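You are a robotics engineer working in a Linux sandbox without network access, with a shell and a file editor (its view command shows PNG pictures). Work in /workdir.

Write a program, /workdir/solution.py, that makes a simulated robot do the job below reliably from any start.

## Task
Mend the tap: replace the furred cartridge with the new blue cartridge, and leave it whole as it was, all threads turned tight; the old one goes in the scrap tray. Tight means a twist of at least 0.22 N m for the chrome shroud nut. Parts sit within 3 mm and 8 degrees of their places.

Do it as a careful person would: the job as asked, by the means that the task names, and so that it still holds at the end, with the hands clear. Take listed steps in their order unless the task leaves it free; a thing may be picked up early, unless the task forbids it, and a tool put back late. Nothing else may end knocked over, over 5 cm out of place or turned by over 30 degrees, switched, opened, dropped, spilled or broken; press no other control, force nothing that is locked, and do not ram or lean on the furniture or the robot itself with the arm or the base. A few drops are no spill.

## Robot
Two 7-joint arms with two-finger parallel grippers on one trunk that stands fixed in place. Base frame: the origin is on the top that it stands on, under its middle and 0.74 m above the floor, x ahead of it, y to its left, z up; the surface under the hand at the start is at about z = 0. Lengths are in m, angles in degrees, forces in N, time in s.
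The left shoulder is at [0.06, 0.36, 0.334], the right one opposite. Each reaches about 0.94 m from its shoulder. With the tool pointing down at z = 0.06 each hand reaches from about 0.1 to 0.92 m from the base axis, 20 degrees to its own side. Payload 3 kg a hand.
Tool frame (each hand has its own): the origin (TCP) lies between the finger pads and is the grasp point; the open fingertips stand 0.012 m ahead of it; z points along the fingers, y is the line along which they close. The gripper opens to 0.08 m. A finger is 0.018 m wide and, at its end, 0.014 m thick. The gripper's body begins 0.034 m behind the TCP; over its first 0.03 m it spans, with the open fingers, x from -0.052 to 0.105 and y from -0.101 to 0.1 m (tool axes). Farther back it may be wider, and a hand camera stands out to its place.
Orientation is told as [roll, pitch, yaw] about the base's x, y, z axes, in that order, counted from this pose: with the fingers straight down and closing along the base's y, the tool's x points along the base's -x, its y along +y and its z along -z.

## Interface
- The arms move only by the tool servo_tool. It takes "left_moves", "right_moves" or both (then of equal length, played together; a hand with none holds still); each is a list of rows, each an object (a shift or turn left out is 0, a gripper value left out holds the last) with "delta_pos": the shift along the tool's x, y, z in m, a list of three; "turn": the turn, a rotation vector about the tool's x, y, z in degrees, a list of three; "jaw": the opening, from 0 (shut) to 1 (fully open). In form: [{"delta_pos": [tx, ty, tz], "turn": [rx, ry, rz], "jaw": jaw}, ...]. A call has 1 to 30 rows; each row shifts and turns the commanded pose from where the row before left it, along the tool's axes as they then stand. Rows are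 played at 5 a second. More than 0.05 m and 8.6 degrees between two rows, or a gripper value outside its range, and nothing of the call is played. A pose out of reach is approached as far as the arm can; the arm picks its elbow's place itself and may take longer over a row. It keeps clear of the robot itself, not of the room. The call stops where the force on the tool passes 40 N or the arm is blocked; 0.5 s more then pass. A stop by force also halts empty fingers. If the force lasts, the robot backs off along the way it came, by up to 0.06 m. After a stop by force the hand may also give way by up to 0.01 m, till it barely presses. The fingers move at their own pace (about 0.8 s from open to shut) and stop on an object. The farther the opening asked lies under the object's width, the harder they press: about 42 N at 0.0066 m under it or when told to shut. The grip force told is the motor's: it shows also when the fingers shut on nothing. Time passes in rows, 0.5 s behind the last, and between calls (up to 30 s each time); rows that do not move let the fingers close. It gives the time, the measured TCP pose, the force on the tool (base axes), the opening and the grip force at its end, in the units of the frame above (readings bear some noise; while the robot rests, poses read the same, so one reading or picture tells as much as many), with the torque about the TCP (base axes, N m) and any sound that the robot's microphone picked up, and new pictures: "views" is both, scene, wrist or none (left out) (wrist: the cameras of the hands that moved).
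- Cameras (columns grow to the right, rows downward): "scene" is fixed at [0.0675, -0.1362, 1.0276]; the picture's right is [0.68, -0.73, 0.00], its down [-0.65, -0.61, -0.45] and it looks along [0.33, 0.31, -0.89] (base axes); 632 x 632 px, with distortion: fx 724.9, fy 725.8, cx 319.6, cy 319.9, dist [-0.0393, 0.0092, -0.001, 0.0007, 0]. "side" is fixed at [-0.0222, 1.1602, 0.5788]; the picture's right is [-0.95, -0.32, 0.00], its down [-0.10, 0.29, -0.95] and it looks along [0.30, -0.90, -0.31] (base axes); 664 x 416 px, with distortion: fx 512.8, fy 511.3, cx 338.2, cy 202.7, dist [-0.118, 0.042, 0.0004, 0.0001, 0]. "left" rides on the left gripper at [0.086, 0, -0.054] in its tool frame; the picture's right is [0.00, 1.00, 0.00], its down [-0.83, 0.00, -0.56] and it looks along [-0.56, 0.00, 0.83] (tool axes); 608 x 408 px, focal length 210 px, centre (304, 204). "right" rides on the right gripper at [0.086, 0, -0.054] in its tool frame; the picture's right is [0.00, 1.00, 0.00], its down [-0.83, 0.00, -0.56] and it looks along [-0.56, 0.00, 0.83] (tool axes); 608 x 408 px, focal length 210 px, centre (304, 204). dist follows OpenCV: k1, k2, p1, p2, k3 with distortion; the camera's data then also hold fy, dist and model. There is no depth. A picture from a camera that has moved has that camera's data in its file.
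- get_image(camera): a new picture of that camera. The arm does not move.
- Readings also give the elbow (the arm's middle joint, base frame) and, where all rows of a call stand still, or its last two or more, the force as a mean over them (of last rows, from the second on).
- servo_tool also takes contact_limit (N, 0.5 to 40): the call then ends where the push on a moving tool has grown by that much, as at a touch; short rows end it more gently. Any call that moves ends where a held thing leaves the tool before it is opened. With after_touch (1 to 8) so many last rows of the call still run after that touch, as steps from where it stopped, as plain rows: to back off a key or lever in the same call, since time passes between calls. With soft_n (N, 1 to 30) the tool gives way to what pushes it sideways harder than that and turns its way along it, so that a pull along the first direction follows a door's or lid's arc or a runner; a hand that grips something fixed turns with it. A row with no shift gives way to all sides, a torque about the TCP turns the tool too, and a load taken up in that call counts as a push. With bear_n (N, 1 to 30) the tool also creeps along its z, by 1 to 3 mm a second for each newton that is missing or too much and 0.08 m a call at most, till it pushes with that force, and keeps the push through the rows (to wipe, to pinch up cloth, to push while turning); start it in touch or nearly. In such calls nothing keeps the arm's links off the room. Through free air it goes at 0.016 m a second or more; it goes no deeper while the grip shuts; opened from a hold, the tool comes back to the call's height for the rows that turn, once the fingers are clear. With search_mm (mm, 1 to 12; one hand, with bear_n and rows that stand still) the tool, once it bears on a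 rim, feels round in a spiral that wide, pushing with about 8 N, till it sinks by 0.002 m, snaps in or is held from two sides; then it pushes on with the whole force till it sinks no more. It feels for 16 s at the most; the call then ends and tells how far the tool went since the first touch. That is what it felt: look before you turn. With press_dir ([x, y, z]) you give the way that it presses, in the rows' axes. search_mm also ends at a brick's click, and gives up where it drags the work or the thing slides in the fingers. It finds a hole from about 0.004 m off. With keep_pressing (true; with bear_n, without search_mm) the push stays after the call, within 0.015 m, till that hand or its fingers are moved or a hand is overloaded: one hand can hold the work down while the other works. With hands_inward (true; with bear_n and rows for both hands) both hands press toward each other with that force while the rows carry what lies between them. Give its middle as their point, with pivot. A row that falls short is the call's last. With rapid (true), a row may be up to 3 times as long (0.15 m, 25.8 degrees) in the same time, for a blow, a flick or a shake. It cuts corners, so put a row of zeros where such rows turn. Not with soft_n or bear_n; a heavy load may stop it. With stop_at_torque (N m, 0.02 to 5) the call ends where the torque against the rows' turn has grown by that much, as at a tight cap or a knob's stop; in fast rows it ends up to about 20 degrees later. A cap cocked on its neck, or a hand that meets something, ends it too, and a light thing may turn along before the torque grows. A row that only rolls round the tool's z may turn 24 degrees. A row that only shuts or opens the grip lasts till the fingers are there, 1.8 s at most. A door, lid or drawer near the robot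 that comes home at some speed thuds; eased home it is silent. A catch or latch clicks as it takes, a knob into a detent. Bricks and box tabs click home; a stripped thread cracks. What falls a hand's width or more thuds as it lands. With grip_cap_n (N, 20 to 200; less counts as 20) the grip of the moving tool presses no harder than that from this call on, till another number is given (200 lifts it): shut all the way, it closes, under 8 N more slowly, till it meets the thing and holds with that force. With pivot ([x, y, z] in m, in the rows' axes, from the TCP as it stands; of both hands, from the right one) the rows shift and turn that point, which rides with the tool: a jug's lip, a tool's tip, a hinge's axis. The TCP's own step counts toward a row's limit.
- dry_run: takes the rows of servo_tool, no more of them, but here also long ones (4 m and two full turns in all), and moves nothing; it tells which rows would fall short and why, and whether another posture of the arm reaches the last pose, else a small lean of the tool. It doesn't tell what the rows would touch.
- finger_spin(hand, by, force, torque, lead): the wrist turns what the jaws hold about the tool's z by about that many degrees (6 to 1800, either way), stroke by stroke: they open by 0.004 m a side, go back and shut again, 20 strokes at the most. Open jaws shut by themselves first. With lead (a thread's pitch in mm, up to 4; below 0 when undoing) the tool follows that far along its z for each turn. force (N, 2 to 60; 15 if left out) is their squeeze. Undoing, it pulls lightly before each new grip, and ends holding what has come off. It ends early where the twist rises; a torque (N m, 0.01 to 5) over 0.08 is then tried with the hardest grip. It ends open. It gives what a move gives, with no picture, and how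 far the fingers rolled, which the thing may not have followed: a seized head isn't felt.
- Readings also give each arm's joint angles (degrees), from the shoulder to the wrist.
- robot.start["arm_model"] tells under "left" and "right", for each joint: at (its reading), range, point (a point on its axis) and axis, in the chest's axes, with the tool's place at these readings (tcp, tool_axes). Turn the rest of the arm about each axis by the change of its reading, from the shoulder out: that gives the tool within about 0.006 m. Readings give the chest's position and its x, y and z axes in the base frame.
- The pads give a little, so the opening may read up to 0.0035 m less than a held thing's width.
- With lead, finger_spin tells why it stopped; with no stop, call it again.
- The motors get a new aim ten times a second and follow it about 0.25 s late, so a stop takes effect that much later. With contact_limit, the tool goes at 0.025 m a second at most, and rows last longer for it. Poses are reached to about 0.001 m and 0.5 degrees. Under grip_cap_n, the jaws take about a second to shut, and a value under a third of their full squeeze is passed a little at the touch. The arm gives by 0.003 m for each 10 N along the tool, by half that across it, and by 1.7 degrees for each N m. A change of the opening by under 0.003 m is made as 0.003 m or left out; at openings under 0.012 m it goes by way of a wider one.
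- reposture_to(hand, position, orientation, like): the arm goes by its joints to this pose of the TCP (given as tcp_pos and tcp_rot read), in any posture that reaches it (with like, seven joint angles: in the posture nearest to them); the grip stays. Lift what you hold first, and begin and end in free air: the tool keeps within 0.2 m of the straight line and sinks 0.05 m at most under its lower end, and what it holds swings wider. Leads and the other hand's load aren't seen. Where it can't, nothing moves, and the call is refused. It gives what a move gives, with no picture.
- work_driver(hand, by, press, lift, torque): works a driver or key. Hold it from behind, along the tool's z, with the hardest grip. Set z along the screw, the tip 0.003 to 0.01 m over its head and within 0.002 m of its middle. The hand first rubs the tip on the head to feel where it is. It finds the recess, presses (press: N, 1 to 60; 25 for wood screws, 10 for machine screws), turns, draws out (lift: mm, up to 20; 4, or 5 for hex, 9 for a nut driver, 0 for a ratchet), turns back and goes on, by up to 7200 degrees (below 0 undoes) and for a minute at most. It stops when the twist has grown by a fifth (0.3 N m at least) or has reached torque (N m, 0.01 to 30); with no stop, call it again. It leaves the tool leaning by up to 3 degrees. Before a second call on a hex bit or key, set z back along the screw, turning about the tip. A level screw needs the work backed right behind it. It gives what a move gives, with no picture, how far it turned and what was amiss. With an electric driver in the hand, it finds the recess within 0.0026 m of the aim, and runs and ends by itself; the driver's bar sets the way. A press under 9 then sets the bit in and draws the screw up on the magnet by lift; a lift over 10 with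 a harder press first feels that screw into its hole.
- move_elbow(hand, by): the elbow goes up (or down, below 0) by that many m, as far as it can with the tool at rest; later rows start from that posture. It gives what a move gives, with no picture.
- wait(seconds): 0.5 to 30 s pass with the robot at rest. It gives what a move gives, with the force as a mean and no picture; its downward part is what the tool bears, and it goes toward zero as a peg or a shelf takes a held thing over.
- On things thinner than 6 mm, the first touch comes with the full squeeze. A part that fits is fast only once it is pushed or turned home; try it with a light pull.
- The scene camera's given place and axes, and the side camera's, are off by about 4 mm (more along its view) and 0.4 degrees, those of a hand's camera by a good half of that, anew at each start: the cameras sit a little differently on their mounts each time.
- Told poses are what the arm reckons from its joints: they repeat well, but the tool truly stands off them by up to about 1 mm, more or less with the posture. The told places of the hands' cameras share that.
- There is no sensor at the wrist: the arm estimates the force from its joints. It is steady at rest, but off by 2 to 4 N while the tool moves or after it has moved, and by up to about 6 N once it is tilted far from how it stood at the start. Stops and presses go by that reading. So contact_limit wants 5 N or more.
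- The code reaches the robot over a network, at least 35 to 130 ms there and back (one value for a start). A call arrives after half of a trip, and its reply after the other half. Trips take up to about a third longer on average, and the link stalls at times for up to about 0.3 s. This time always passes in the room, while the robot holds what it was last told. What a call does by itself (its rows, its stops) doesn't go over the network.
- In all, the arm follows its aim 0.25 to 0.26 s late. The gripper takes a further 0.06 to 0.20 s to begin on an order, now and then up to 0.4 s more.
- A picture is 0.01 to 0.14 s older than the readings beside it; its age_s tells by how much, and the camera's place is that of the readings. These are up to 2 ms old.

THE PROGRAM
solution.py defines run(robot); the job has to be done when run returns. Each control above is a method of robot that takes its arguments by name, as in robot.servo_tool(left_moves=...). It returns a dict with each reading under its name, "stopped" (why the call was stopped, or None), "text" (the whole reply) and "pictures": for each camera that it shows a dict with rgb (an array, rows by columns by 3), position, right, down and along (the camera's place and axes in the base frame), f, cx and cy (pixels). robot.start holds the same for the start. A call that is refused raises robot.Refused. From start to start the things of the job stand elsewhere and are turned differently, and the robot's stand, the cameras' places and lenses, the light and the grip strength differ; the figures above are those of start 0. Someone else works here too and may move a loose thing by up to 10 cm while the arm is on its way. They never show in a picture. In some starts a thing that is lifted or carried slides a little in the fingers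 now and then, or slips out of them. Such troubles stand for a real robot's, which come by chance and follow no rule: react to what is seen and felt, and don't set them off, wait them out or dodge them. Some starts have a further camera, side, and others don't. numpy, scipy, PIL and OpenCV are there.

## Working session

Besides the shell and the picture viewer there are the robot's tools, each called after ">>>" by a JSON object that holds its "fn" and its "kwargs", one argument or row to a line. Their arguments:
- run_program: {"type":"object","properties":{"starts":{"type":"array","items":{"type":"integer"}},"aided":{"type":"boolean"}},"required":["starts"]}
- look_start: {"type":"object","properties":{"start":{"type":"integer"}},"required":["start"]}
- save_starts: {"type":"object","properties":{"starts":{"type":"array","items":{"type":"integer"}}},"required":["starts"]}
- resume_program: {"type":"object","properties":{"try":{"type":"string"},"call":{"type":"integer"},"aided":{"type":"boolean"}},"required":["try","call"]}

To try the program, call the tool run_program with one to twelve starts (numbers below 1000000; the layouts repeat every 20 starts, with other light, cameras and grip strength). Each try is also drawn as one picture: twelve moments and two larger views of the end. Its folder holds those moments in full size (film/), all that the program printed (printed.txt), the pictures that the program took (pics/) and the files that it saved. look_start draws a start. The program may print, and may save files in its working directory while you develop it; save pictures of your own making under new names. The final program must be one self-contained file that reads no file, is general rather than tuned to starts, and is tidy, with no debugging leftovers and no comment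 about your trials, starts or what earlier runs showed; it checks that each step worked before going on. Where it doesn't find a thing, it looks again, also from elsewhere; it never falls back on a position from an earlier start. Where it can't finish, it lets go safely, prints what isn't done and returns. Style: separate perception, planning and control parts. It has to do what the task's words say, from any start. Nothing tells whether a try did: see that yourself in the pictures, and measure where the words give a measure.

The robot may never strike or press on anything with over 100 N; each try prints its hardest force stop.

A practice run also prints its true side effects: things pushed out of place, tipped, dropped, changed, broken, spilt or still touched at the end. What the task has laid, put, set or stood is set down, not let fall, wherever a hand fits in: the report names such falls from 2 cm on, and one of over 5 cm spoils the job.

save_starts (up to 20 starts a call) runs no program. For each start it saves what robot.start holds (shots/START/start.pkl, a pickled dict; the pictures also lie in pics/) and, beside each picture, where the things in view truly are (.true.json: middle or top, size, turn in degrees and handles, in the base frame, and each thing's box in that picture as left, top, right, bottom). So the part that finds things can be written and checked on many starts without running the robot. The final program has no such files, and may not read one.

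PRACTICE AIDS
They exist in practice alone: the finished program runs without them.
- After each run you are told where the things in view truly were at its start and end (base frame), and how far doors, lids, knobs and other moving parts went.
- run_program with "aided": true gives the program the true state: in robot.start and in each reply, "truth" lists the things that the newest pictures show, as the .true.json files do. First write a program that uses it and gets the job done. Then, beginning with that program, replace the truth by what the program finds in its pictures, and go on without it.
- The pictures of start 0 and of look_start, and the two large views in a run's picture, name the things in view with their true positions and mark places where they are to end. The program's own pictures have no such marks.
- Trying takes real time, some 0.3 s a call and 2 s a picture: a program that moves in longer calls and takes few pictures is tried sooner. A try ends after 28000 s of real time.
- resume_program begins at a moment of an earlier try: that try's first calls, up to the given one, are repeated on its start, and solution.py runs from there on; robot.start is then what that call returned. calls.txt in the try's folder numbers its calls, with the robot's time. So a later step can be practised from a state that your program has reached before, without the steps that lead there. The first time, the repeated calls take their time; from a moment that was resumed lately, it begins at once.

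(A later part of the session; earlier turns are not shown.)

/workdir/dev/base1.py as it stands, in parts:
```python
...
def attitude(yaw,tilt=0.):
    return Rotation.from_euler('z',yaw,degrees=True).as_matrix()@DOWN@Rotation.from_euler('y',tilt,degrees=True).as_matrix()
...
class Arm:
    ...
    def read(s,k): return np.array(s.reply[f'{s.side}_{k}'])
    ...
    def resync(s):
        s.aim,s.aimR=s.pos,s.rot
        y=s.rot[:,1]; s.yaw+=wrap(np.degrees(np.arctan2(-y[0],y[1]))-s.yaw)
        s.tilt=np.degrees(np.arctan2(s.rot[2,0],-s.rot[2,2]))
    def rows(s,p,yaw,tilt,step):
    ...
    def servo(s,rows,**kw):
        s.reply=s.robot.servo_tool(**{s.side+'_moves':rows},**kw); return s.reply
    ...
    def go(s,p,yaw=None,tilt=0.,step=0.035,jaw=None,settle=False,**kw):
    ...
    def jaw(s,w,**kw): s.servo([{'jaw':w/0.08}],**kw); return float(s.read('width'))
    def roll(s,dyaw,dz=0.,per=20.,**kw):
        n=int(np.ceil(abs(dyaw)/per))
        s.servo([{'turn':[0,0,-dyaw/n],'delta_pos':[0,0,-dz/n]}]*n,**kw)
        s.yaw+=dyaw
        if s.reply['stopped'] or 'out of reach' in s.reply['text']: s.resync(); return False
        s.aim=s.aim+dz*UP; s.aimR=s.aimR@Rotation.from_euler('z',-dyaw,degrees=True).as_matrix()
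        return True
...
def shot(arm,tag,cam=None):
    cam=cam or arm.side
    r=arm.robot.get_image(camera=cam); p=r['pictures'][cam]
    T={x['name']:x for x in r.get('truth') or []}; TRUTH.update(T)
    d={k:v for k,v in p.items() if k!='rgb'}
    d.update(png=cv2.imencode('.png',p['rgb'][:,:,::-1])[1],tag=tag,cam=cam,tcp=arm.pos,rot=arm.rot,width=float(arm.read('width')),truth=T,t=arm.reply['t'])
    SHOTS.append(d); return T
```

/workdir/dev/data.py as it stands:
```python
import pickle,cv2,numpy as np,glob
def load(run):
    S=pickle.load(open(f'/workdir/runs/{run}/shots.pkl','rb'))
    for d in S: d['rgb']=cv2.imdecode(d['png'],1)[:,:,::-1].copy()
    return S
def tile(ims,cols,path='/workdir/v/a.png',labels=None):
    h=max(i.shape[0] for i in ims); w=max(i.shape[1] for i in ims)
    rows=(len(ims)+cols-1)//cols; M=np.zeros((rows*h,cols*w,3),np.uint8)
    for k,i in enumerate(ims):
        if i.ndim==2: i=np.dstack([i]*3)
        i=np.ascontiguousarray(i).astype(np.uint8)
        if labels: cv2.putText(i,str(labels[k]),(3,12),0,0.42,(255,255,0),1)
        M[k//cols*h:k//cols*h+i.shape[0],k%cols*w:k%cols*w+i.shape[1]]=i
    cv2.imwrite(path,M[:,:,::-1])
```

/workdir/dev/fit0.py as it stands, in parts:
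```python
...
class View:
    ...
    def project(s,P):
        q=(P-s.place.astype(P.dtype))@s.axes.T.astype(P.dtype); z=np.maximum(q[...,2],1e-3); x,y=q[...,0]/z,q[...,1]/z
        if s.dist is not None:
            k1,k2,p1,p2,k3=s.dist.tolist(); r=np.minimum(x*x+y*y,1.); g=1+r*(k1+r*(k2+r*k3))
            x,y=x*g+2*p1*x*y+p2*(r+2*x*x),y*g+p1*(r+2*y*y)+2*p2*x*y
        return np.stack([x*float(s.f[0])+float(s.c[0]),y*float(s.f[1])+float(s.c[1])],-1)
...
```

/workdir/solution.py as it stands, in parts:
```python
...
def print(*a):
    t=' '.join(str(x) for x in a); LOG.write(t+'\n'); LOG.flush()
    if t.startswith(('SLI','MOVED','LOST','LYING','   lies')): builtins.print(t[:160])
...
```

View /workdir/v/a.png

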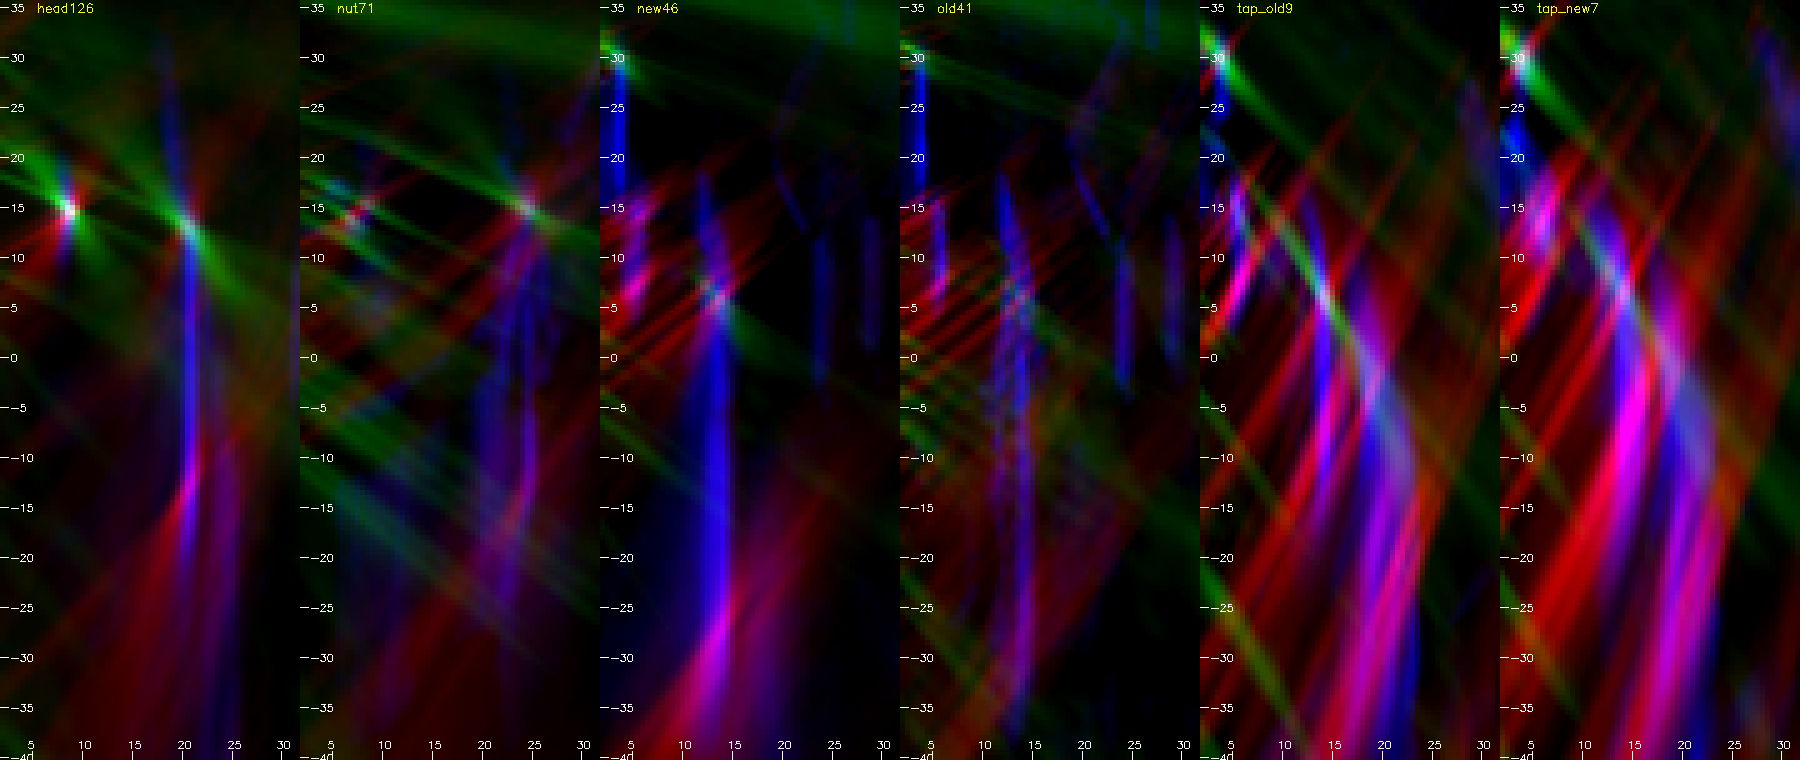

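```bash
cd /workdir; grep -n -i -E "spin|rolled|twist" runs/0*/printed.txt | cut -c1-330 | head -12; grep -h -E "Tz|screw [678]" runs/017_start[4579]/log.txt | cut -c1-110
cat > dev/e13.py <<'E'
def run(robot):
    R,L=Arm(robot,'right'),Arm(robot,'left')
    T={x['name']:x for x in robot.start['truth']}
    def dry(arm,way):
        P,Rm=arm.aim,arm.aimR; rows=[]; yaw,tilt=arm.yaw,arm.tilt
        for p,y,t in way:
            n=int(np.ceil(max(1,abs(y-yaw)/60,abs(t-tilt)/30))); P0=P
            for k in np.arange(1,n+1)/n:
                Pn=P0+k*(np.array(p)-P0); Rn=attitude(yaw+k*(y-yaw),tilt+k*(t-tilt))
                rows.append({'delta_pos':(Rm.T@(Pn-P)).tolist(),'turn':Rotation.from_matrix(Rm.T@Rn).as_rotvec(degrees=True).tolist()}); P,Rm=Pn,Rn
            yaw,tilt=y,t
        r=robot.dry_run(**{arm.side+'_moves':rows}); return r
    def code(r):
        t=r['text']
        return '.' if 'every row is in reach' in t else 'A' if 'other arm' in t else 'B' if "robot's body" in t else 'J' if 'at its end' in t else 'x'
    R.go([0.36,0.0,0.3],60)
    import time
    first=True
    for park,yw in (([0.27,0.72,0.42],50),([0.12,0.90,0.42],80),([0.0,0.70,0.55],90)):
        L.go(park,yw); print('PARK',L.pos,L.read('elbow'))
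        for p in ([0.267,0.383,0.05],[0.222,0.321,0.05],[0.182,0.223,0.05],[0.395,0.36,0.053],[0.3,0.42,0.05]):
            h=np.degrees(np.arctan2(p[1]+.36,p[0]-.06)); s=''
            for d in range(-100,201,25):
                r=dry(R,[([p[0],p[1],0.2],h+d,0),(p,h+d,0)]); s+=code(r)
                if first and code(r)!='.': print(r['text'],r.keys()); first=False
            print(p,round(h),s)
E
cat dev/base1.py dev/e13.py > solution.py
```

```text
runs/003_start0/printed.txt:45:finger_spin t 64.8 p [ 0.3849 -0.0301  0.1052] r [ 0.4 -0.4 29.8] F [-0.2  1.  -2. ] T [-0.15 -0.04  0.11] w 0.0749 g 0.1 q [ 29.9  17.5  19.1 135.4 -12.9  28.8  89.4] | ['stops so far: 2, the hardest at 40 N', 'fingers rolled: -360.0', 'strokes: 3']
runs/004_start0/printed.txt:2:finger_spin t 101.5 p [ 0.3853 -0.0302  0.1069] r [ 0.1 -0.2 30.3] F [-0.4 -0.6 -1.2] T [-0.03 -0.04  0.06] w 0.0749 g 0.2 q [ 35.2  16.8  14.1 135.7  -9.   28.3  87. ] | ['stops so far: 2, the hardest at 40 N', 'fingers rolled: -360.0', 'strokes: 3']
runs/004_start0/printed.txt:5:finger_spin t 136.3 p [ 0.3852 -0.0306  0.1129] r [ 0.1 -0.1 30.7] F [ 0.9  0.3 -1.5] T [-0.1  -0.01  0.04] w 0.0499 g 16.5 q [ 38.   15.7  11.6 135.8  -6.7  29.1  85.7] | ['stops so far: 2, the hardest at 40 N', 'fingers rolled: -360.0', 'strokes: 3', 'stopped: it has come off its thread and is sti
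runs/008_start0/printed.txt:6:finger_spin t 328.9 p [ 0.3852 -0.0295  0.1058] r [  0.3   0.2 -92.7] F [ 1.  -3.7 -0.6] T [ 0.49  0.18 -0.05] w 0.0733 g 0.0 | ['fingers rolled: 1060.0', 'strokes: 7']
  screw 6 [ 0.3845 -0.03    0.1062] 79 [-1.1 -1.9  0.7] -0.27 ['stopped in row 3 (right hand): the torque grew
    Tz [-0.29 -0.29 -0.26 -0.48] 169.4
    Tz [0.71 0.11 0.21 0.43] 164.9
    Tz [0.78 0.72 0.57 0.56] 159.9
  screw 6 [ 0.3851 -0.0299  0.1054] 76 [3.1 5.1 1.3] -0.67 ['stopped in row 3 (right hand): the torque grew by
    Tz [-0.12 -0.08 -0.36 -0.31] 167.1
    Tz [ 0.27 -0.1  -0.23 -0.15] 162.6
    Tz [ 0.04 -0.17 -0.17  0.12] 157.4
    Tz [0.43 0.49 0.47 0.33] 153.2
  screw 7 [ 0.3853 -0.0298  0.1058] 89 [1.9 5.4 0.8] -0.91 ['stopped in row 2 (right hand): the torque grew by
    Tz [-0.91 -0.76 -0.18 -0.69] 180.0
    Tz [0.99 0.79 0.95 0.83] 176.7
  screw 6 [ 0.385  -0.0298  0.1043] 78 [1.8 0.5 2. ] -0.28 ['stopped in row 3 (right hand): the torque grew by
    Tz [-0.03 -0.51 -0.26 -0.02] 168.6
    Tz [0.69 0.48 0.53 0.52] 164.3
  screw 6 [ 0.3846 -0.0297  0.105 ] 80 [ 0.8  3.  -0.6] -0.3 ['stopped in row 3 (right hand): the torque grew 
    Tz [-0.17 -0.24 -0.37 -0.06] 170.3
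    Tz [0.22 0.61 0.36 0.02] 165.8
    Tz [0.46 0.53 0.3  0.45] 161.0
    Tz [0.3  0.41 0.   0.29] 155.9
  screw 7 [ 0.3842 -0.0295  0.1055] 84 [-2.9 -0.2 -1.5] -0.92 ['stopped in row 2 (right hand): the torque grew
    Tz [-0.41 -0.33 -0.41 -0.71] 174.4
    Tz [ 0.33 -0.02  0.15  0.  ] 170.5
    Tz [1.33 0.89 0.89 0.46] 166.0
```

>>> {"fn": "run_program", "kwargs": {
  "starts": [10],
  "aided": true
}}

```text
start 10: the program ran to its end; ended at 33 s after 199 calls; force stops 0; side effects: none; picture: runs/018_start10/film.png
truly, at the start (base frame, m): blue cartridge middle [0.222, 0.321, 0.042], turned -162.0 degrees; chrome shroud nut middle [0.335, 0.17, 0.104], turned -90.0 degrees; white tap head middle [0.335, 0.17, 0.137], turned -90.0 degrees; scrap top [0.365, 0.375, 0.016], turned -90.0 degrees; scrap tray middle [0.365, 0.375, 0.023], turned -90.0 degrees; pillar tap leaflet middle [0.554, 0.272, 0.133], turned -91.0 degrees; pillar tap body middle [0.307, 0.17, 0.057], turned -90.0 degrees; tap parts board middle [0.305, 0.265, 0.006], turned -90.0 degrees; yellow t-shirt middle [0.387, -0.095, 0.022], its own corners (two of the hem, then the upper outer ends) [[0.337, -0.118, 0.003], [0.391, -0.089, 0.002], [0.419, -0.157, 0.001], [0.343, 0.02, 0.002]], the middle of its top edge [0.432, -0.06, 0.002], 22% lying open
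truly, at the end (base frame, m): blue cartridge middle [0.222, 0.321, 0.042], turned -162.0 degrees; chrome shroud nut middle [0.335, 0.17, 0.104], turned -90.0 degrees; white tap head middle [0.335, 0.17, 0.137], turned -90.0 degrees; scrap top [0.365, 0.375, 0.016], turned -90.0 degrees; yellow t-shirt middle [0.387, -0.095, 0.022], its own corners (two of the hem, then the upper outer ends) [[0.337, -0.118, 0.003], [0.391, -0.089, 0.002], [0.419, -0.157, 0.001], [0.343, 0.02, 0.002]], the middle of its top edge [0.432, -0.06, 0.002], 22% lying open; pillar tap body middle [0.307, 0.17, 0.057], turned -90.0 degrees; pillar tap leaflet middle [0.554, 0.272, 0.133], turned -91.0 degrees; tap parts board middle [0.305, 0.265, 0.006], turned -90.0 degrees
PARK [0.2712 0.72   0.4201] [-0.01    0.3319  0.652 ]
right hand would fall short: row 2, 3 (row 2: the arm would meet the other arm; short by 0.061 m and 13.0 degrees; no clear posture reaches the last pose from here; it does with the tool turned by [14.0, 5.0, 0.0] degrees about the base axes) dict_keys(['stopped', 'text', 'right hand would fall short', 'truth', 'pictures'])
[0.267, 0.383, 0.05] 74 AAAAAAAAAAAAA
[0.222, 0.321, 0.05] 77 AAAAAAAAAAAAA
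[0.182, 0.223, 0.05] 78 AAAAAAAAAAAAA
[0.395, 0.36, 0.053] 65 .............
[0.3, 0.42, 0.05] 73 AAxAxxxxxAxAA
PARK [0.1202 0.8995 0.4195] [0.056  0.424  0.6539]
[0.267, 0.383, 0.05] 74 AAAAAAAAAAAAA
[0.222, 0.321, 0.05] 77 AAAAAAAAAAAAA
[0.182, 0.223, 0.05] 78 AAAAAAAAAAAAA
[0.395, 0.36, 0.053] 65 .............
[0.3, 0.42, 0.05] 73 AAAAAAAAAAAAA
PARK [6.000e-04 6.992e-01 5.498e-01] [-0.0431  0.2449  0.6221]
[0.267, 0.383, 0.05] 74 AAAAAAAAAAAAA
[0.222, 0.321, 0.05] 77 AAAAAAAAAAAAA
[0.182, 0.223, 0.05] 78 AAAAAAAAAAAAA
[0.395, 0.36, 0.053] 65 .............
[0.3, 0.42, 0.05] 73 AAAAAAAAAAAAA
```

```bash
cd /workdir; python - <<'E'
import pickle,numpy as np
st=pickle.load(open('shots/0/start.pkl','rb')); m=st['arm_model']['right']
for k,v in m.items(): print(k,np.round(np.array(v),3).tolist())
E
grep -n "" runs/017_start5/calls.txt | sed -n 150,182p | cut -d: -f2 | tr '\n' ';'
```

```text
at [12.89, 9.79, 4.68, 99.27, -0.83, 70.97, 17.73]
range [[-164.0, 164.0], [-99.0, 99.0], [-164.0, 164.0], [6.0, 174.0], [-164.0, 164.0], [-33.0, 179.0], [-209.0, 119.0]]
point [[0.06, -0.36, 0.0], [0.06, -0.36, 0.0], [0.112, -0.348, 0.311], [0.19, -0.323, 0.298], [0.562, -0.206, 0.25], [0.562, -0.206, 0.25], [0.645, -0.179, 0.143]]
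axis [[0.0, 0.0, 1.0], [-0.223, 0.975, 0.0], [0.166, 0.038, 0.986], [-0.301, 0.954, 0.014], [0.9, 0.289, -0.326], [-0.305, 0.952, 0.0], [0.0, 0.0, -1.0]]
150 258.8 s servo_tool;151 259.6 s servo_tool;152 260.5 s servo_tool;153 261.3 s servo_tool;154 262.3 s servo_tool;155 263.2 s servo_tool;156 264.0 s servo_tool;157 264.8 s servo_tool;158 265.6 s servo_tool;159 266.6 s servo_tool;160 267.5 s servo_tool;161 268.3 s servo_tool;162 269.1 s servo_tool;163 270.0 s servo_tool;164 271.0 s servo_tool;165 271.8 s servo_tool;166 272.6 s servo_tool;167 273.4 s servo_tool;168 274.2 s servo_tool;169 275.3 s servo_tool;170 277.4 s servo_tool;171 278.4 s servo_tool;172 279.9 s servo_tool;173 280.8 s servo_tool;174 281.7 s servo_tool;175 282.5 s servo_tool;176 283.3 s servo_tool;177 284.2 s servo_tool;178 285.2 s servo_tool;179 286.0 s servo_tool;180 286.8 s servo_tool;181 287.7 s servo_tool;182 288.5 s servo_tool;Traceback (most recent call last):
    return bound(*args, **kwds)
numpy._core._exceptions._UFuncOutputCastingError: Cannot cast ufunc 'multiply' output from dtype('float64') to dtype('bool') with casting rule 'same_kind'

During handling of the above exception, another exception occurred:

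Traceback (most recent call last):
  File "<stdin>", line 3, in <module>
numpy._core._exceptions._UFuncOutputCastingError: Cannot cast ufunc 'multiply' output from dtype('float64') to dtype('bool') with casting rule 'same_kind'
```

```bash
cd /workdir; sed -n 136,150p runs/017_start5/calls.txt | tr '\n' ';'
cat > dev/e14.py <<'E'
def run(robot):
    R=Arm(robot,'right'); R.yaw=R.yaw%360
    def nut():
        T=shot(R,'x'); return T['chrome shroud nut']['yaw'],T.get('pillar tap body',{}).get('yaw')
    def tz():
        return np.array([robot.wait(seconds=s)['right_wrist_torque'][2] for s in(0.5,0.5,2,2)]+[R.servo([{}]*5)['right_wrist_torque'][2] for i in range(2)])
    def rep(tag): t=tz(); print(tag,round(float(R.read('tcp_rot')[2]),1),nut(),t,R.read('width'),R.read('contact_force'))
    rep('start')
    for k in range(14):
        R.roll(-3,per=1.5); a=R.read('wrist_torque')[2]; rep(f'{a:5.2f} in')
        if np.mean(tz())>0.9: break
    R.jaw(0.064); R.resync(); rep('open'); R.jaw(0); rep('shut')
    for k in range(8):
        R.roll(2,per=1); rep('out')
E
cat dev/base1.py dev/e14.py > solution.py
```

```text
136 229.9 s servo_tool;137 233.6 s servo_tool;138 234.6 s servo_tool;139 237.0 s servo_tool;140 238.6 s servo_tool;141 242.6 s servo_tool;142 243.6 s servo_tool;143 246.3 s servo_tool;144 248.0 s servo_tool;145 251.7 s servo_tool;146 252.7 s servo_tool;147 255.1 s servo_tool;148 256.9 s servo_tool;149 258.0 s servo_tool;150 258.8 s servo_tool;
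```

>>> {"fn": "resume_program", "kwargs": {
  "try": "017_start5",
  "call": 148,
  "aided": true
}}

```text
start 5: the program ran to its end; ended at 705 s after 283 calls; force stops 0; side effects: tp nut is still touched; picture: runs/019_start5/film.png
truly, at the start (base frame, m): blue cartridge middle [0.231, 0.11, 0.042], turned -49.0 degrees; chrome shroud nut middle [0.385, -0.03, 0.104], turned -90.0 degrees; white tap head middle [0.385, -0.03, 0.137], turned -90.0 degrees; scrap top [0.415, 0.175, 0.016], turned -90.0 degrees; pillar tap leaflet middle [0.609, 0.112, 0.133], turned -91.0 degrees; yellow t-shirt middle [0.437, -0.295, 0.022], its own corners (two of the hem, then the upper outer ends) [[0.386, -0.318, 0.003], [0.441, -0.289, 0.002], [0.469, -0.357, 0.001], [0.393, -0.18, 0.002]], the middle of its top edge [0.482, -0.26, 0.002], 22% lying open; scrap tray middle [0.415, 0.175, 0.023], turned -90.0 degrees
truly, at the end (base frame, m): blue cartridge middle [0.382, -0.028, 0.108], turned -79.0 degrees; chrome shroud nut middle [0.382, -0.028, 0.104], turned 79.0 degrees; white tap head middle [0.314, 0.111, 0.027], turned 1.0 degrees; furred cartridge middle [0.413, 0.176, 0.046], turned -120.0 degrees; scrap top [0.415, 0.176, 0.016], turned -90.0 degrees; pillar tap body middle [0.354, -0.028, 0.057], turned -91.0 degrees; tap parts board middle [0.354, 0.066, 0.006], turned -90.0 degrees; scrap tray middle [0.415, 0.176, 0.023], turned -90.0 degrees; pillar tap leaflet middle [0.609, 0.112, 0.133], turned -91.0 degrees; yellow t-shirt middle [0.437, -0.295, 0.022], its own corners (two of the hem, then the upper outer ends) [[0.386, -0.318, 0.003], [0.441, -0.289, 0.002], [0.469, -0.357, 0.001], [0.393, -0.18, 0.002]],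 the middle of its top edge [0.482, -0.26, 0.002], 22% lying open
truly, parts that move: radiator bleed knob turns from 0 (shut) to 180 (open) degrees: -0 at the start, -0 to -0 on the way, -0 at the end
start -180.0 (93.0, -90.0) [-0.14  0.01 -0.06  0.01 -0.07 -0.07] 0.05 [ 0.4 -1.8  1.3]
 0.03 in 176.9 (90.0, -90.0) [-0.27 -0.07 -0.16  0.06  0.1  -0.05] 0.05 [1.5 4.8 0.5]
-0.13 in 173.9 (87.0, -90.0) [ 0.13 -0.04  0.13 -0.2  -0.31 -0.2 ] 0.05 [ 1.2 -2.4  4.5]
 0.37 in 171.0 (85.0, -90.0) [ 0.07 -0.31 -0.1  -0.37 -0.24 -0.28] 0.05 [ 1.3 -1.7  3.4]
 0.24 in 168.0 (83.0, -90.0) [ 0.31  0.19 -0.19  0.16 -0.04 -0.13] 0.0497 [ 0.8 -5.3  5.2]
 0.44 in 165.1 (81.0, -90.0) [ 0.4   0.12  0.03 -0.51  0.04  0.04] 0.0497 [ 1.3 -0.4  1.3]
 0.33 in 161.8 (82.0, -90.0) [ 0.02 -0.07 -0.21  0.12 -0.27 -0.25] 0.0493 [ 3.8 -3.2  3.2]
 0.20 in 158.7 (82.0, -90.0) [ 0.05  0.11  0.06 -0.18 -0.08 -0.49] 0.0486 [ 5.3 -0.1  0.8]
 0.58 in 156.2 (81.0, -90.0) [ 0.5   0.31  0.37  0.25  0.16 -0.15] 0.0482 [ 4.5 -0.3  1.6]
 0.74 in 153.2 (78.0, -90.0) [ 0.39  0.12  0.19  0.14 -0.07  0.13] 0.0482 [ 0.2 -3.   1.8]
 0.72 in 150.4 (75.0, -91.0) [ 0.71  0.22  0.34 -0.09  0.14  0.08] 0.0482 [ 1.7  1.8 -2.1]
 0.89 in 147.4 (73.0, -91.0) [ 0.61  0.46  0.51  0.12 -0.04  0.15] 0.0482 [ 1.1 -1.6  1.9]
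 1.11 in 144.4 (70.0, -91.0) [ 0.79  0.65  0.3   0.37 -0.06  0.31] 0.0486 [ 1.4 -2.4  1.9]
 0.90 in 141.3 (69.0, -91.0) [ 0.72  0.36  0.05  0.19  0.33 -0.06] 0.0486 [ 0.  -2.9  1.5]
 1.06 in 138.4 (67.0, -92.0) [0.81 0.38 0.32 0.33 0.06 0.31] 0.049 [ 1.1 -0.4  1. ]
open 137.9 (67.0, -92.0) [-0.14 -0.14 -0.13 -0.12 -0.15 -0.13] 0.0641 [1.1 0.6 1.3]
shut 138.2 (67.0, -92.0) [ 0.   -0.23 -0.23 -0.11 -0.2   0.1 ] 0.049 [1.9 2.6 1.5]
out 139.9 (67.0, -92.0) [-0.29 -0.09 -0.26 -0.27  0.11 -0.29] 0.0486 [1.  0.6 1.3]
out 142.1 (68.0, -92.0) [-0.65 -0.24 -0.02 -0.27  0.08  0.07] 0.0482 [1.9 0.3 1.5]
out 143.8 (69.0, -92.0) [-0.7  -0.57 -0.5  -0.06 -0.03  0.1 ] 0.0482 [-0.1  0.2  3.3]
out 145.8 (71.0, -92.0) [-0.79 -0.57 -0.1  -0.31 -0.3  -0.06] 0.0482 [-0.2 -2.7  5.2]
out 147.7 (72.0, -91.0) [-0.47 -0.62 -0.18 -0.24 -0.27  0.  ] 0.0482 [-0.4 -2.5  5.4]
out 149.8 (74.0, -91.0) [-0.85 -0.27 -0.31 -0.38 -0.41 -0.41] 0.0482 [2.8 2.2 1.3]
out 151.7 (77.0, -91.0) [-0.7  -0.08 -0.13 -0.2  -0.49  0.02] 0.0482 [ 1.  -2.5  5.4]
out 153.7 (79.0, -91.0) [-0.66 -0.61 -0.53 -0.5  -0.22 -0.09] 0.0482 [ 0.9 -3.9  4.9]
```

```bash
cd /workdir; cat > dev/e15.py <<'E'
def run(robot):
    R,L=Arm(robot,'right'),Arm(robot,'left')
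    def dry(arm,way):
        P,Rm=arm.aim,arm.aimR; rows=[]; yaw,tilt=arm.yaw,arm.tilt
        for p,y,t in way:
            n=int(np.ceil(max(1,abs(y-yaw)/60,abs(t-tilt)/30))); P0=P
            for k in np.arange(1,n+1)/n:
                Pn=P0+k*(np.array(p)-P0); Rn=attitude(yaw+k*(y-yaw),tilt+k*(t-tilt))
                rows.append({'delta_pos':(Rm.T@(Pn-P)).tolist(),'turn':Rotation.from_matrix(Rm.T@Rn).as_rotvec(degrees=True).tolist()}); P,Rm=Pn,Rn
            yaw,tilt=y,t
        return robot.dry_run(**{arm.side+'_moves':rows})
    L.go([0.27,0.72,0.42],50); R.go([0.36,0.02,0.25],90)
    rng=np.random.default_rng(0); D=[]
    for i in range(2000):
        p=np.array([rng.uniform(0.1,0.5),rng.uniform(-0.25,0.48),0.03]); h=np.degrees(np.arctan2(p[1]+.36,p[0]-.06))
        y=h+rng.uniform(-125,215); t=rng.choice([0,0,-15,15,-30,30,-38,52,60])
        r=dry(R,[([p[0],p[1],0.19],y,0),([p[0],p[1],0.12],y,t),(p,y,t)])
        D.append((p,y,t,h,r['text']))
    pickle.dump(D,open('reach.pkl','wb'))
E
cat dev/base1.py dev/e15.py > solution.py
```

```text
(no output)
```

>>> {"fn": "run_program", "kwargs": {
  "starts": [11]
}}

```text
start 11: the program ran to its end; ended at 212 s after 2002 calls; force stops 0; side effects: none; picture: runs/020_start11/film.png
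truly, at the start (base frame, m): blue cartridge middle [0.173, 0.065, 0.014], turned -91.0 degrees; chrome shroud nut middle [0.385, -0.03, 0.104], turned -90.0 degrees; white tap head middle [0.385, -0.03, 0.137], turned -90.0 degrees; scrap top [0.351, 0.149, 0.016], turned -178.0 degrees; pillar tap leaflet middle [0.604, 0.076, 0.133], turned -90.0 degrees; yellow t-shirt middle [0.437, -0.295, 0.022], its own corners (two of the hem, then the upper outer ends) [[0.386, -0.318, 0.003], [0.441, -0.289, 0.002], [0.469, -0.357, 0.001], [0.393, -0.18, 0.002]], the middle of its top edge [0.482, -0.26, 0.002], 22% lying open; scrap tray middle [0.351, 0.149, 0.023], turned -178.0 degrees; tap parts board middle [0.355, 0.065, 0.006], turned -90.0 degrees; pillar tap body middle [0.357, -0.03, 0.057], turned -90.0 degrees
truly, at the end (base frame, m): blue cartridge middle [0.173, 0.065, 0.014], turned -91.0 degrees; chrome shroud nut middle [0.385, -0.03, 0.104], turned -90.0 degrees; white tap head middle [0.385, -0.03, 0.137], turned -90.0 degrees; scrap top [0.351, 0.149, 0.016], turned -178.0 degrees; pillar tap body middle [0.357, -0.03, 0.057], turned -90.0 degrees; tap parts board middle [0.355, 0.065, 0.006], turned -90.0 degrees; scrap tray middle [0.351, 0.149, 0.023], turned -178.0 degrees; pillar tap leaflet middle [0.604, 0.076, 0.133], turned -90.0 degrees; yellow t-shirt middle [0.437, -0.295, 0.022], its own corners (two of the hem, then the upper outer ends) [[0.386, -0.318, 0.003], [0.441, -0.289, 0.002], [0.469, -0.357, 0.001], [0.393, -0.18, 0.002]], the middle of its top edge [0.482, -0.26, 0.002], 22% lying open
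```

```bash
cd /workdir/dev; python - <<'E'
from data import *
import re,collections
D=pickle.load(open('../runs/020_start11/reach.pkl','rb'))
def code(t): return '.' if 'every row is in reach' in t else 'A' if 'other arm' in t else 'B' if "robot's body" in t else 'J' if 'at its end' in t else 'x'
print(collections.Counter(code(d[4]) for d in D))
print(collections.Counter(re.sub(r'row \d+(, \d+)*','row',re.sub(r'short by.*','',d[4]))[:140] for d in D).most_common(14))
col={'.':(0,200,0),'A':(255,60,60),'B':(255,160,0),'J':(80,140,255),'x':(200,200,200)}
ims=[];L=[]
for ts in([0],[-15,15],[-30,30],[-38],[52,60]):
    im=np.zeros((640,820,3),np.uint8)
    px=lambda p:(int((0.55-p[1])*900),int((0.68-p[0])*900))
    for x in np.arange(0,.6,.1): cv2.line(im,px((x,-.3)),px((x,.5)),(50,50,50))
    for y in np.arange(-.3,.51,.1): cv2.line(im,px((0,y)),px((.5,y)),(50,50,50))
    for q in((.06,.36),(.06,-.36),(0,0)): cv2.circle(im,px(q),8,(255,255,255),1)
    for p,y,t,h,tx in D:
        if t in ts and -95<y-h<195:
            u=-np.array([np.cos(np.radians(y)),np.sin(np.radians(y))])*(-np.sin(np.radians(t)))
            cv2.circle(im,px(p),3,col[code(tx)],-1); cv2.line(im,px(p),px(p[:2]+u*0.04),col[code(tx)],1)
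    ims.append(im);L.append(ts)
im=np.zeros((640,820,3),np.uint8)
for p,y,t,h,tx in D:
    if 0.42<np.hypot(p[0]-.06,p[1]+.36)<0.68 and p[0]>0.25 and p[1]<0.22: cv2.circle(im,(int((y-h+130)*2.3),int(320+t*4+np.random.randn()*8)),3,col[code(tx)],-1)
ims.append(im);L.append('yaw-heading vs tilt')
tile(ims,2,labels=L)
E
```

```text
Counter({'.': 1161, 'A': 423, 'x': 204, 'J': 152, 'B': 60})
[('every row is in reach', 1161), ('right hand would fall short: row (row: the arm would meet the other arm; ', 423), ('right hand would fall short: row (row: the arm is stretched; ', 202), ('right hand would fall short: row (row: joint 2, 4 at its end (1 is at the shoulder); ', 112), ("right hand would fall short: row (row: the arm would meet the robot's body; ", 60), ('right hand would fall short: row (row: joint 4, 7 at its end (1 is at the shoulder); ', 16), ('right hand would fall short: row (row: joint 4 at its end (1 is at the shoulder); ', 13), ('right hand would fall short: row (row: joint 2, 5 at its end (1 is at the shoulder); ', 4), ('right hand would fall short: row (row: joint 6 at its end (1 is at the shoulder); ', 3), ("right hand would fall short: row (row: the arm can't take that pose from this posture; ", 2), ('right hand would fall short: row (row: joint 2, 4, 7 at its end (1 is at the shoulder); ', 2), ('right hand would fall short: row (row: joint 1, 7 at its end (1 is at the shoulder); ', 1), ('right hand would fall short: row (row: joint 7 at its end (1 is at the shoulder); ', 1)]
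```

View /workdir/v/a.png

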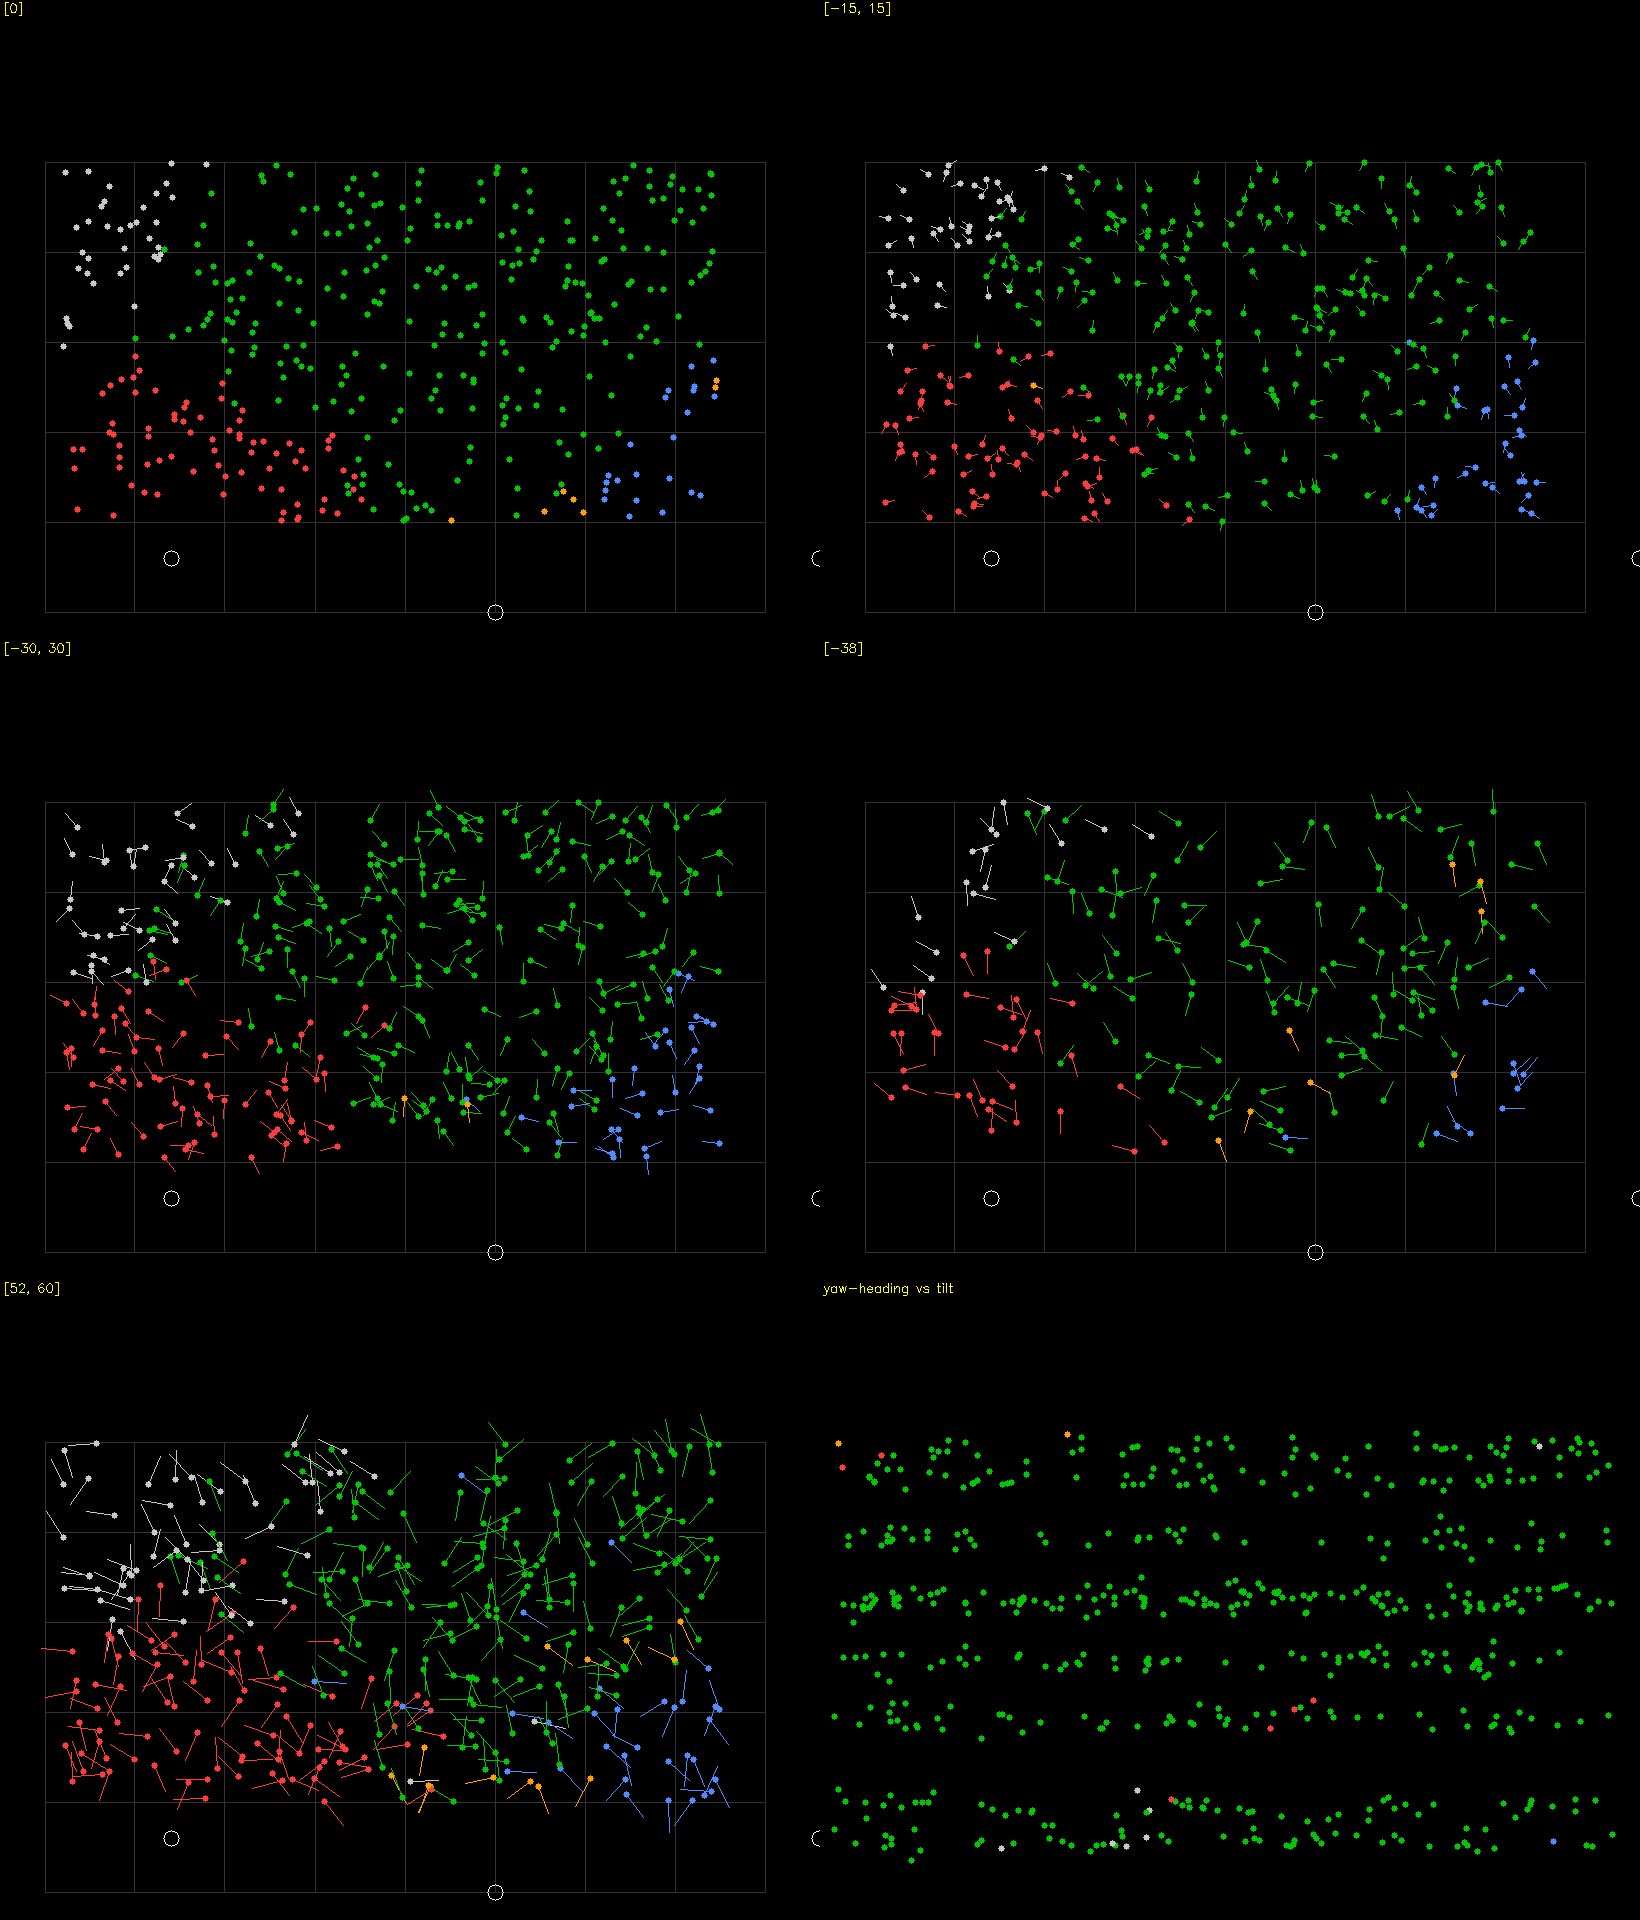

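```bash
cd /workdir/dev; grep -h -E "pick head|held head grip|snap" ../runs/017_*/log.txt | cut -c1-90 | tail -22; python - <<'E'
from data import *
from fit0 import *
M=pickle.load(open('mounts.pkl','rb'))
S=load('017_start7'); ims=[]
v=View(S[0]); im=S[0]['rgb'].copy()
x0=0.503
for dx,c in((0.193,(255,0,0)),(0.135,(0,255,0)),(0.09,(0,0,255))):
    P=np.array([[x0,0.32,0],[x0+dx,0.32,.265],[x0+dx,-0.1,.265],[x0,-0.1,0]])
    for d,k in((S[0],None),(S[1],M['017_start7']),(S[3],M['017_start7'])):
        d.setdefault('im',d['rgb'].copy()); cv2.polylines(d['im'],[View(d,k).project(P).astype(np.int32)],True,c,1)
st=pickle.load(open('../shots/0/start.pkl','rb'))
tile([S[0]['im'],S[1]['im'],cv2.resize(st['pictures']['side']['rgb'][60:260,100:400],None,fx=2,fy=2)],3)
E
```

```text
  held head grip [ 0.5 -0.3  1.5] 0 -180 0.042
  pick head [0.4335 0.1101 0.0318] -8.510833604072445 0.042
  held head grip [-0.5 -0.   5. ] 0 180 0.042
  press 0.1422 [-4.5 -2.2 18.4] ['heard: snap']
  held head grip [-0.4  0.2  1.9] 0 -180 0.0421
  pick head [0.313  0.1089 0.0316] 61.61208033645963 0.0418
  held head grip [-2.2  0.3  4.4] 0 -61 0.0418
  press 0.1413 [-3.3 -6.6 31.5] ['heard: snap']
  held head grip [ 0.1 -0.1  1.5] 0 -180 0.042
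  pick head [0.1957 0.02   0.0197] 190.30797876126348 0.042
  held head grip [ 0.2 -0.1  4.8] 0 -179 0.042
  press 0.1416 [-5.7 -7.8 21.9] ['heard: snap']
  held head grip [-0.2  0.   1.8] 0 -180 0.042
  pick head [0.3043 0.0993 0.0315] 61.95984702206505 0.0414
  held head grip [-1.1 -0.3  4.4] 0 -120 0.0414
  press 0.1416 [-6.3 -7.3 24.8] ['heard: snap']
  held head grip [-0.4 -0.2  1.2] 0 167 0.0413
  held head grip [ 0.1 -0.   0.7] 0 -180 0.042
  pick head [0.2859 0.1693 0.0315] 6.9058684034558695 0.0416
  held head grip [-0.2 -0.3  4.6] 0 -75 0.0416
  press 0.1418 [-7.9 -8.  25.7] ['heard: snap']
```

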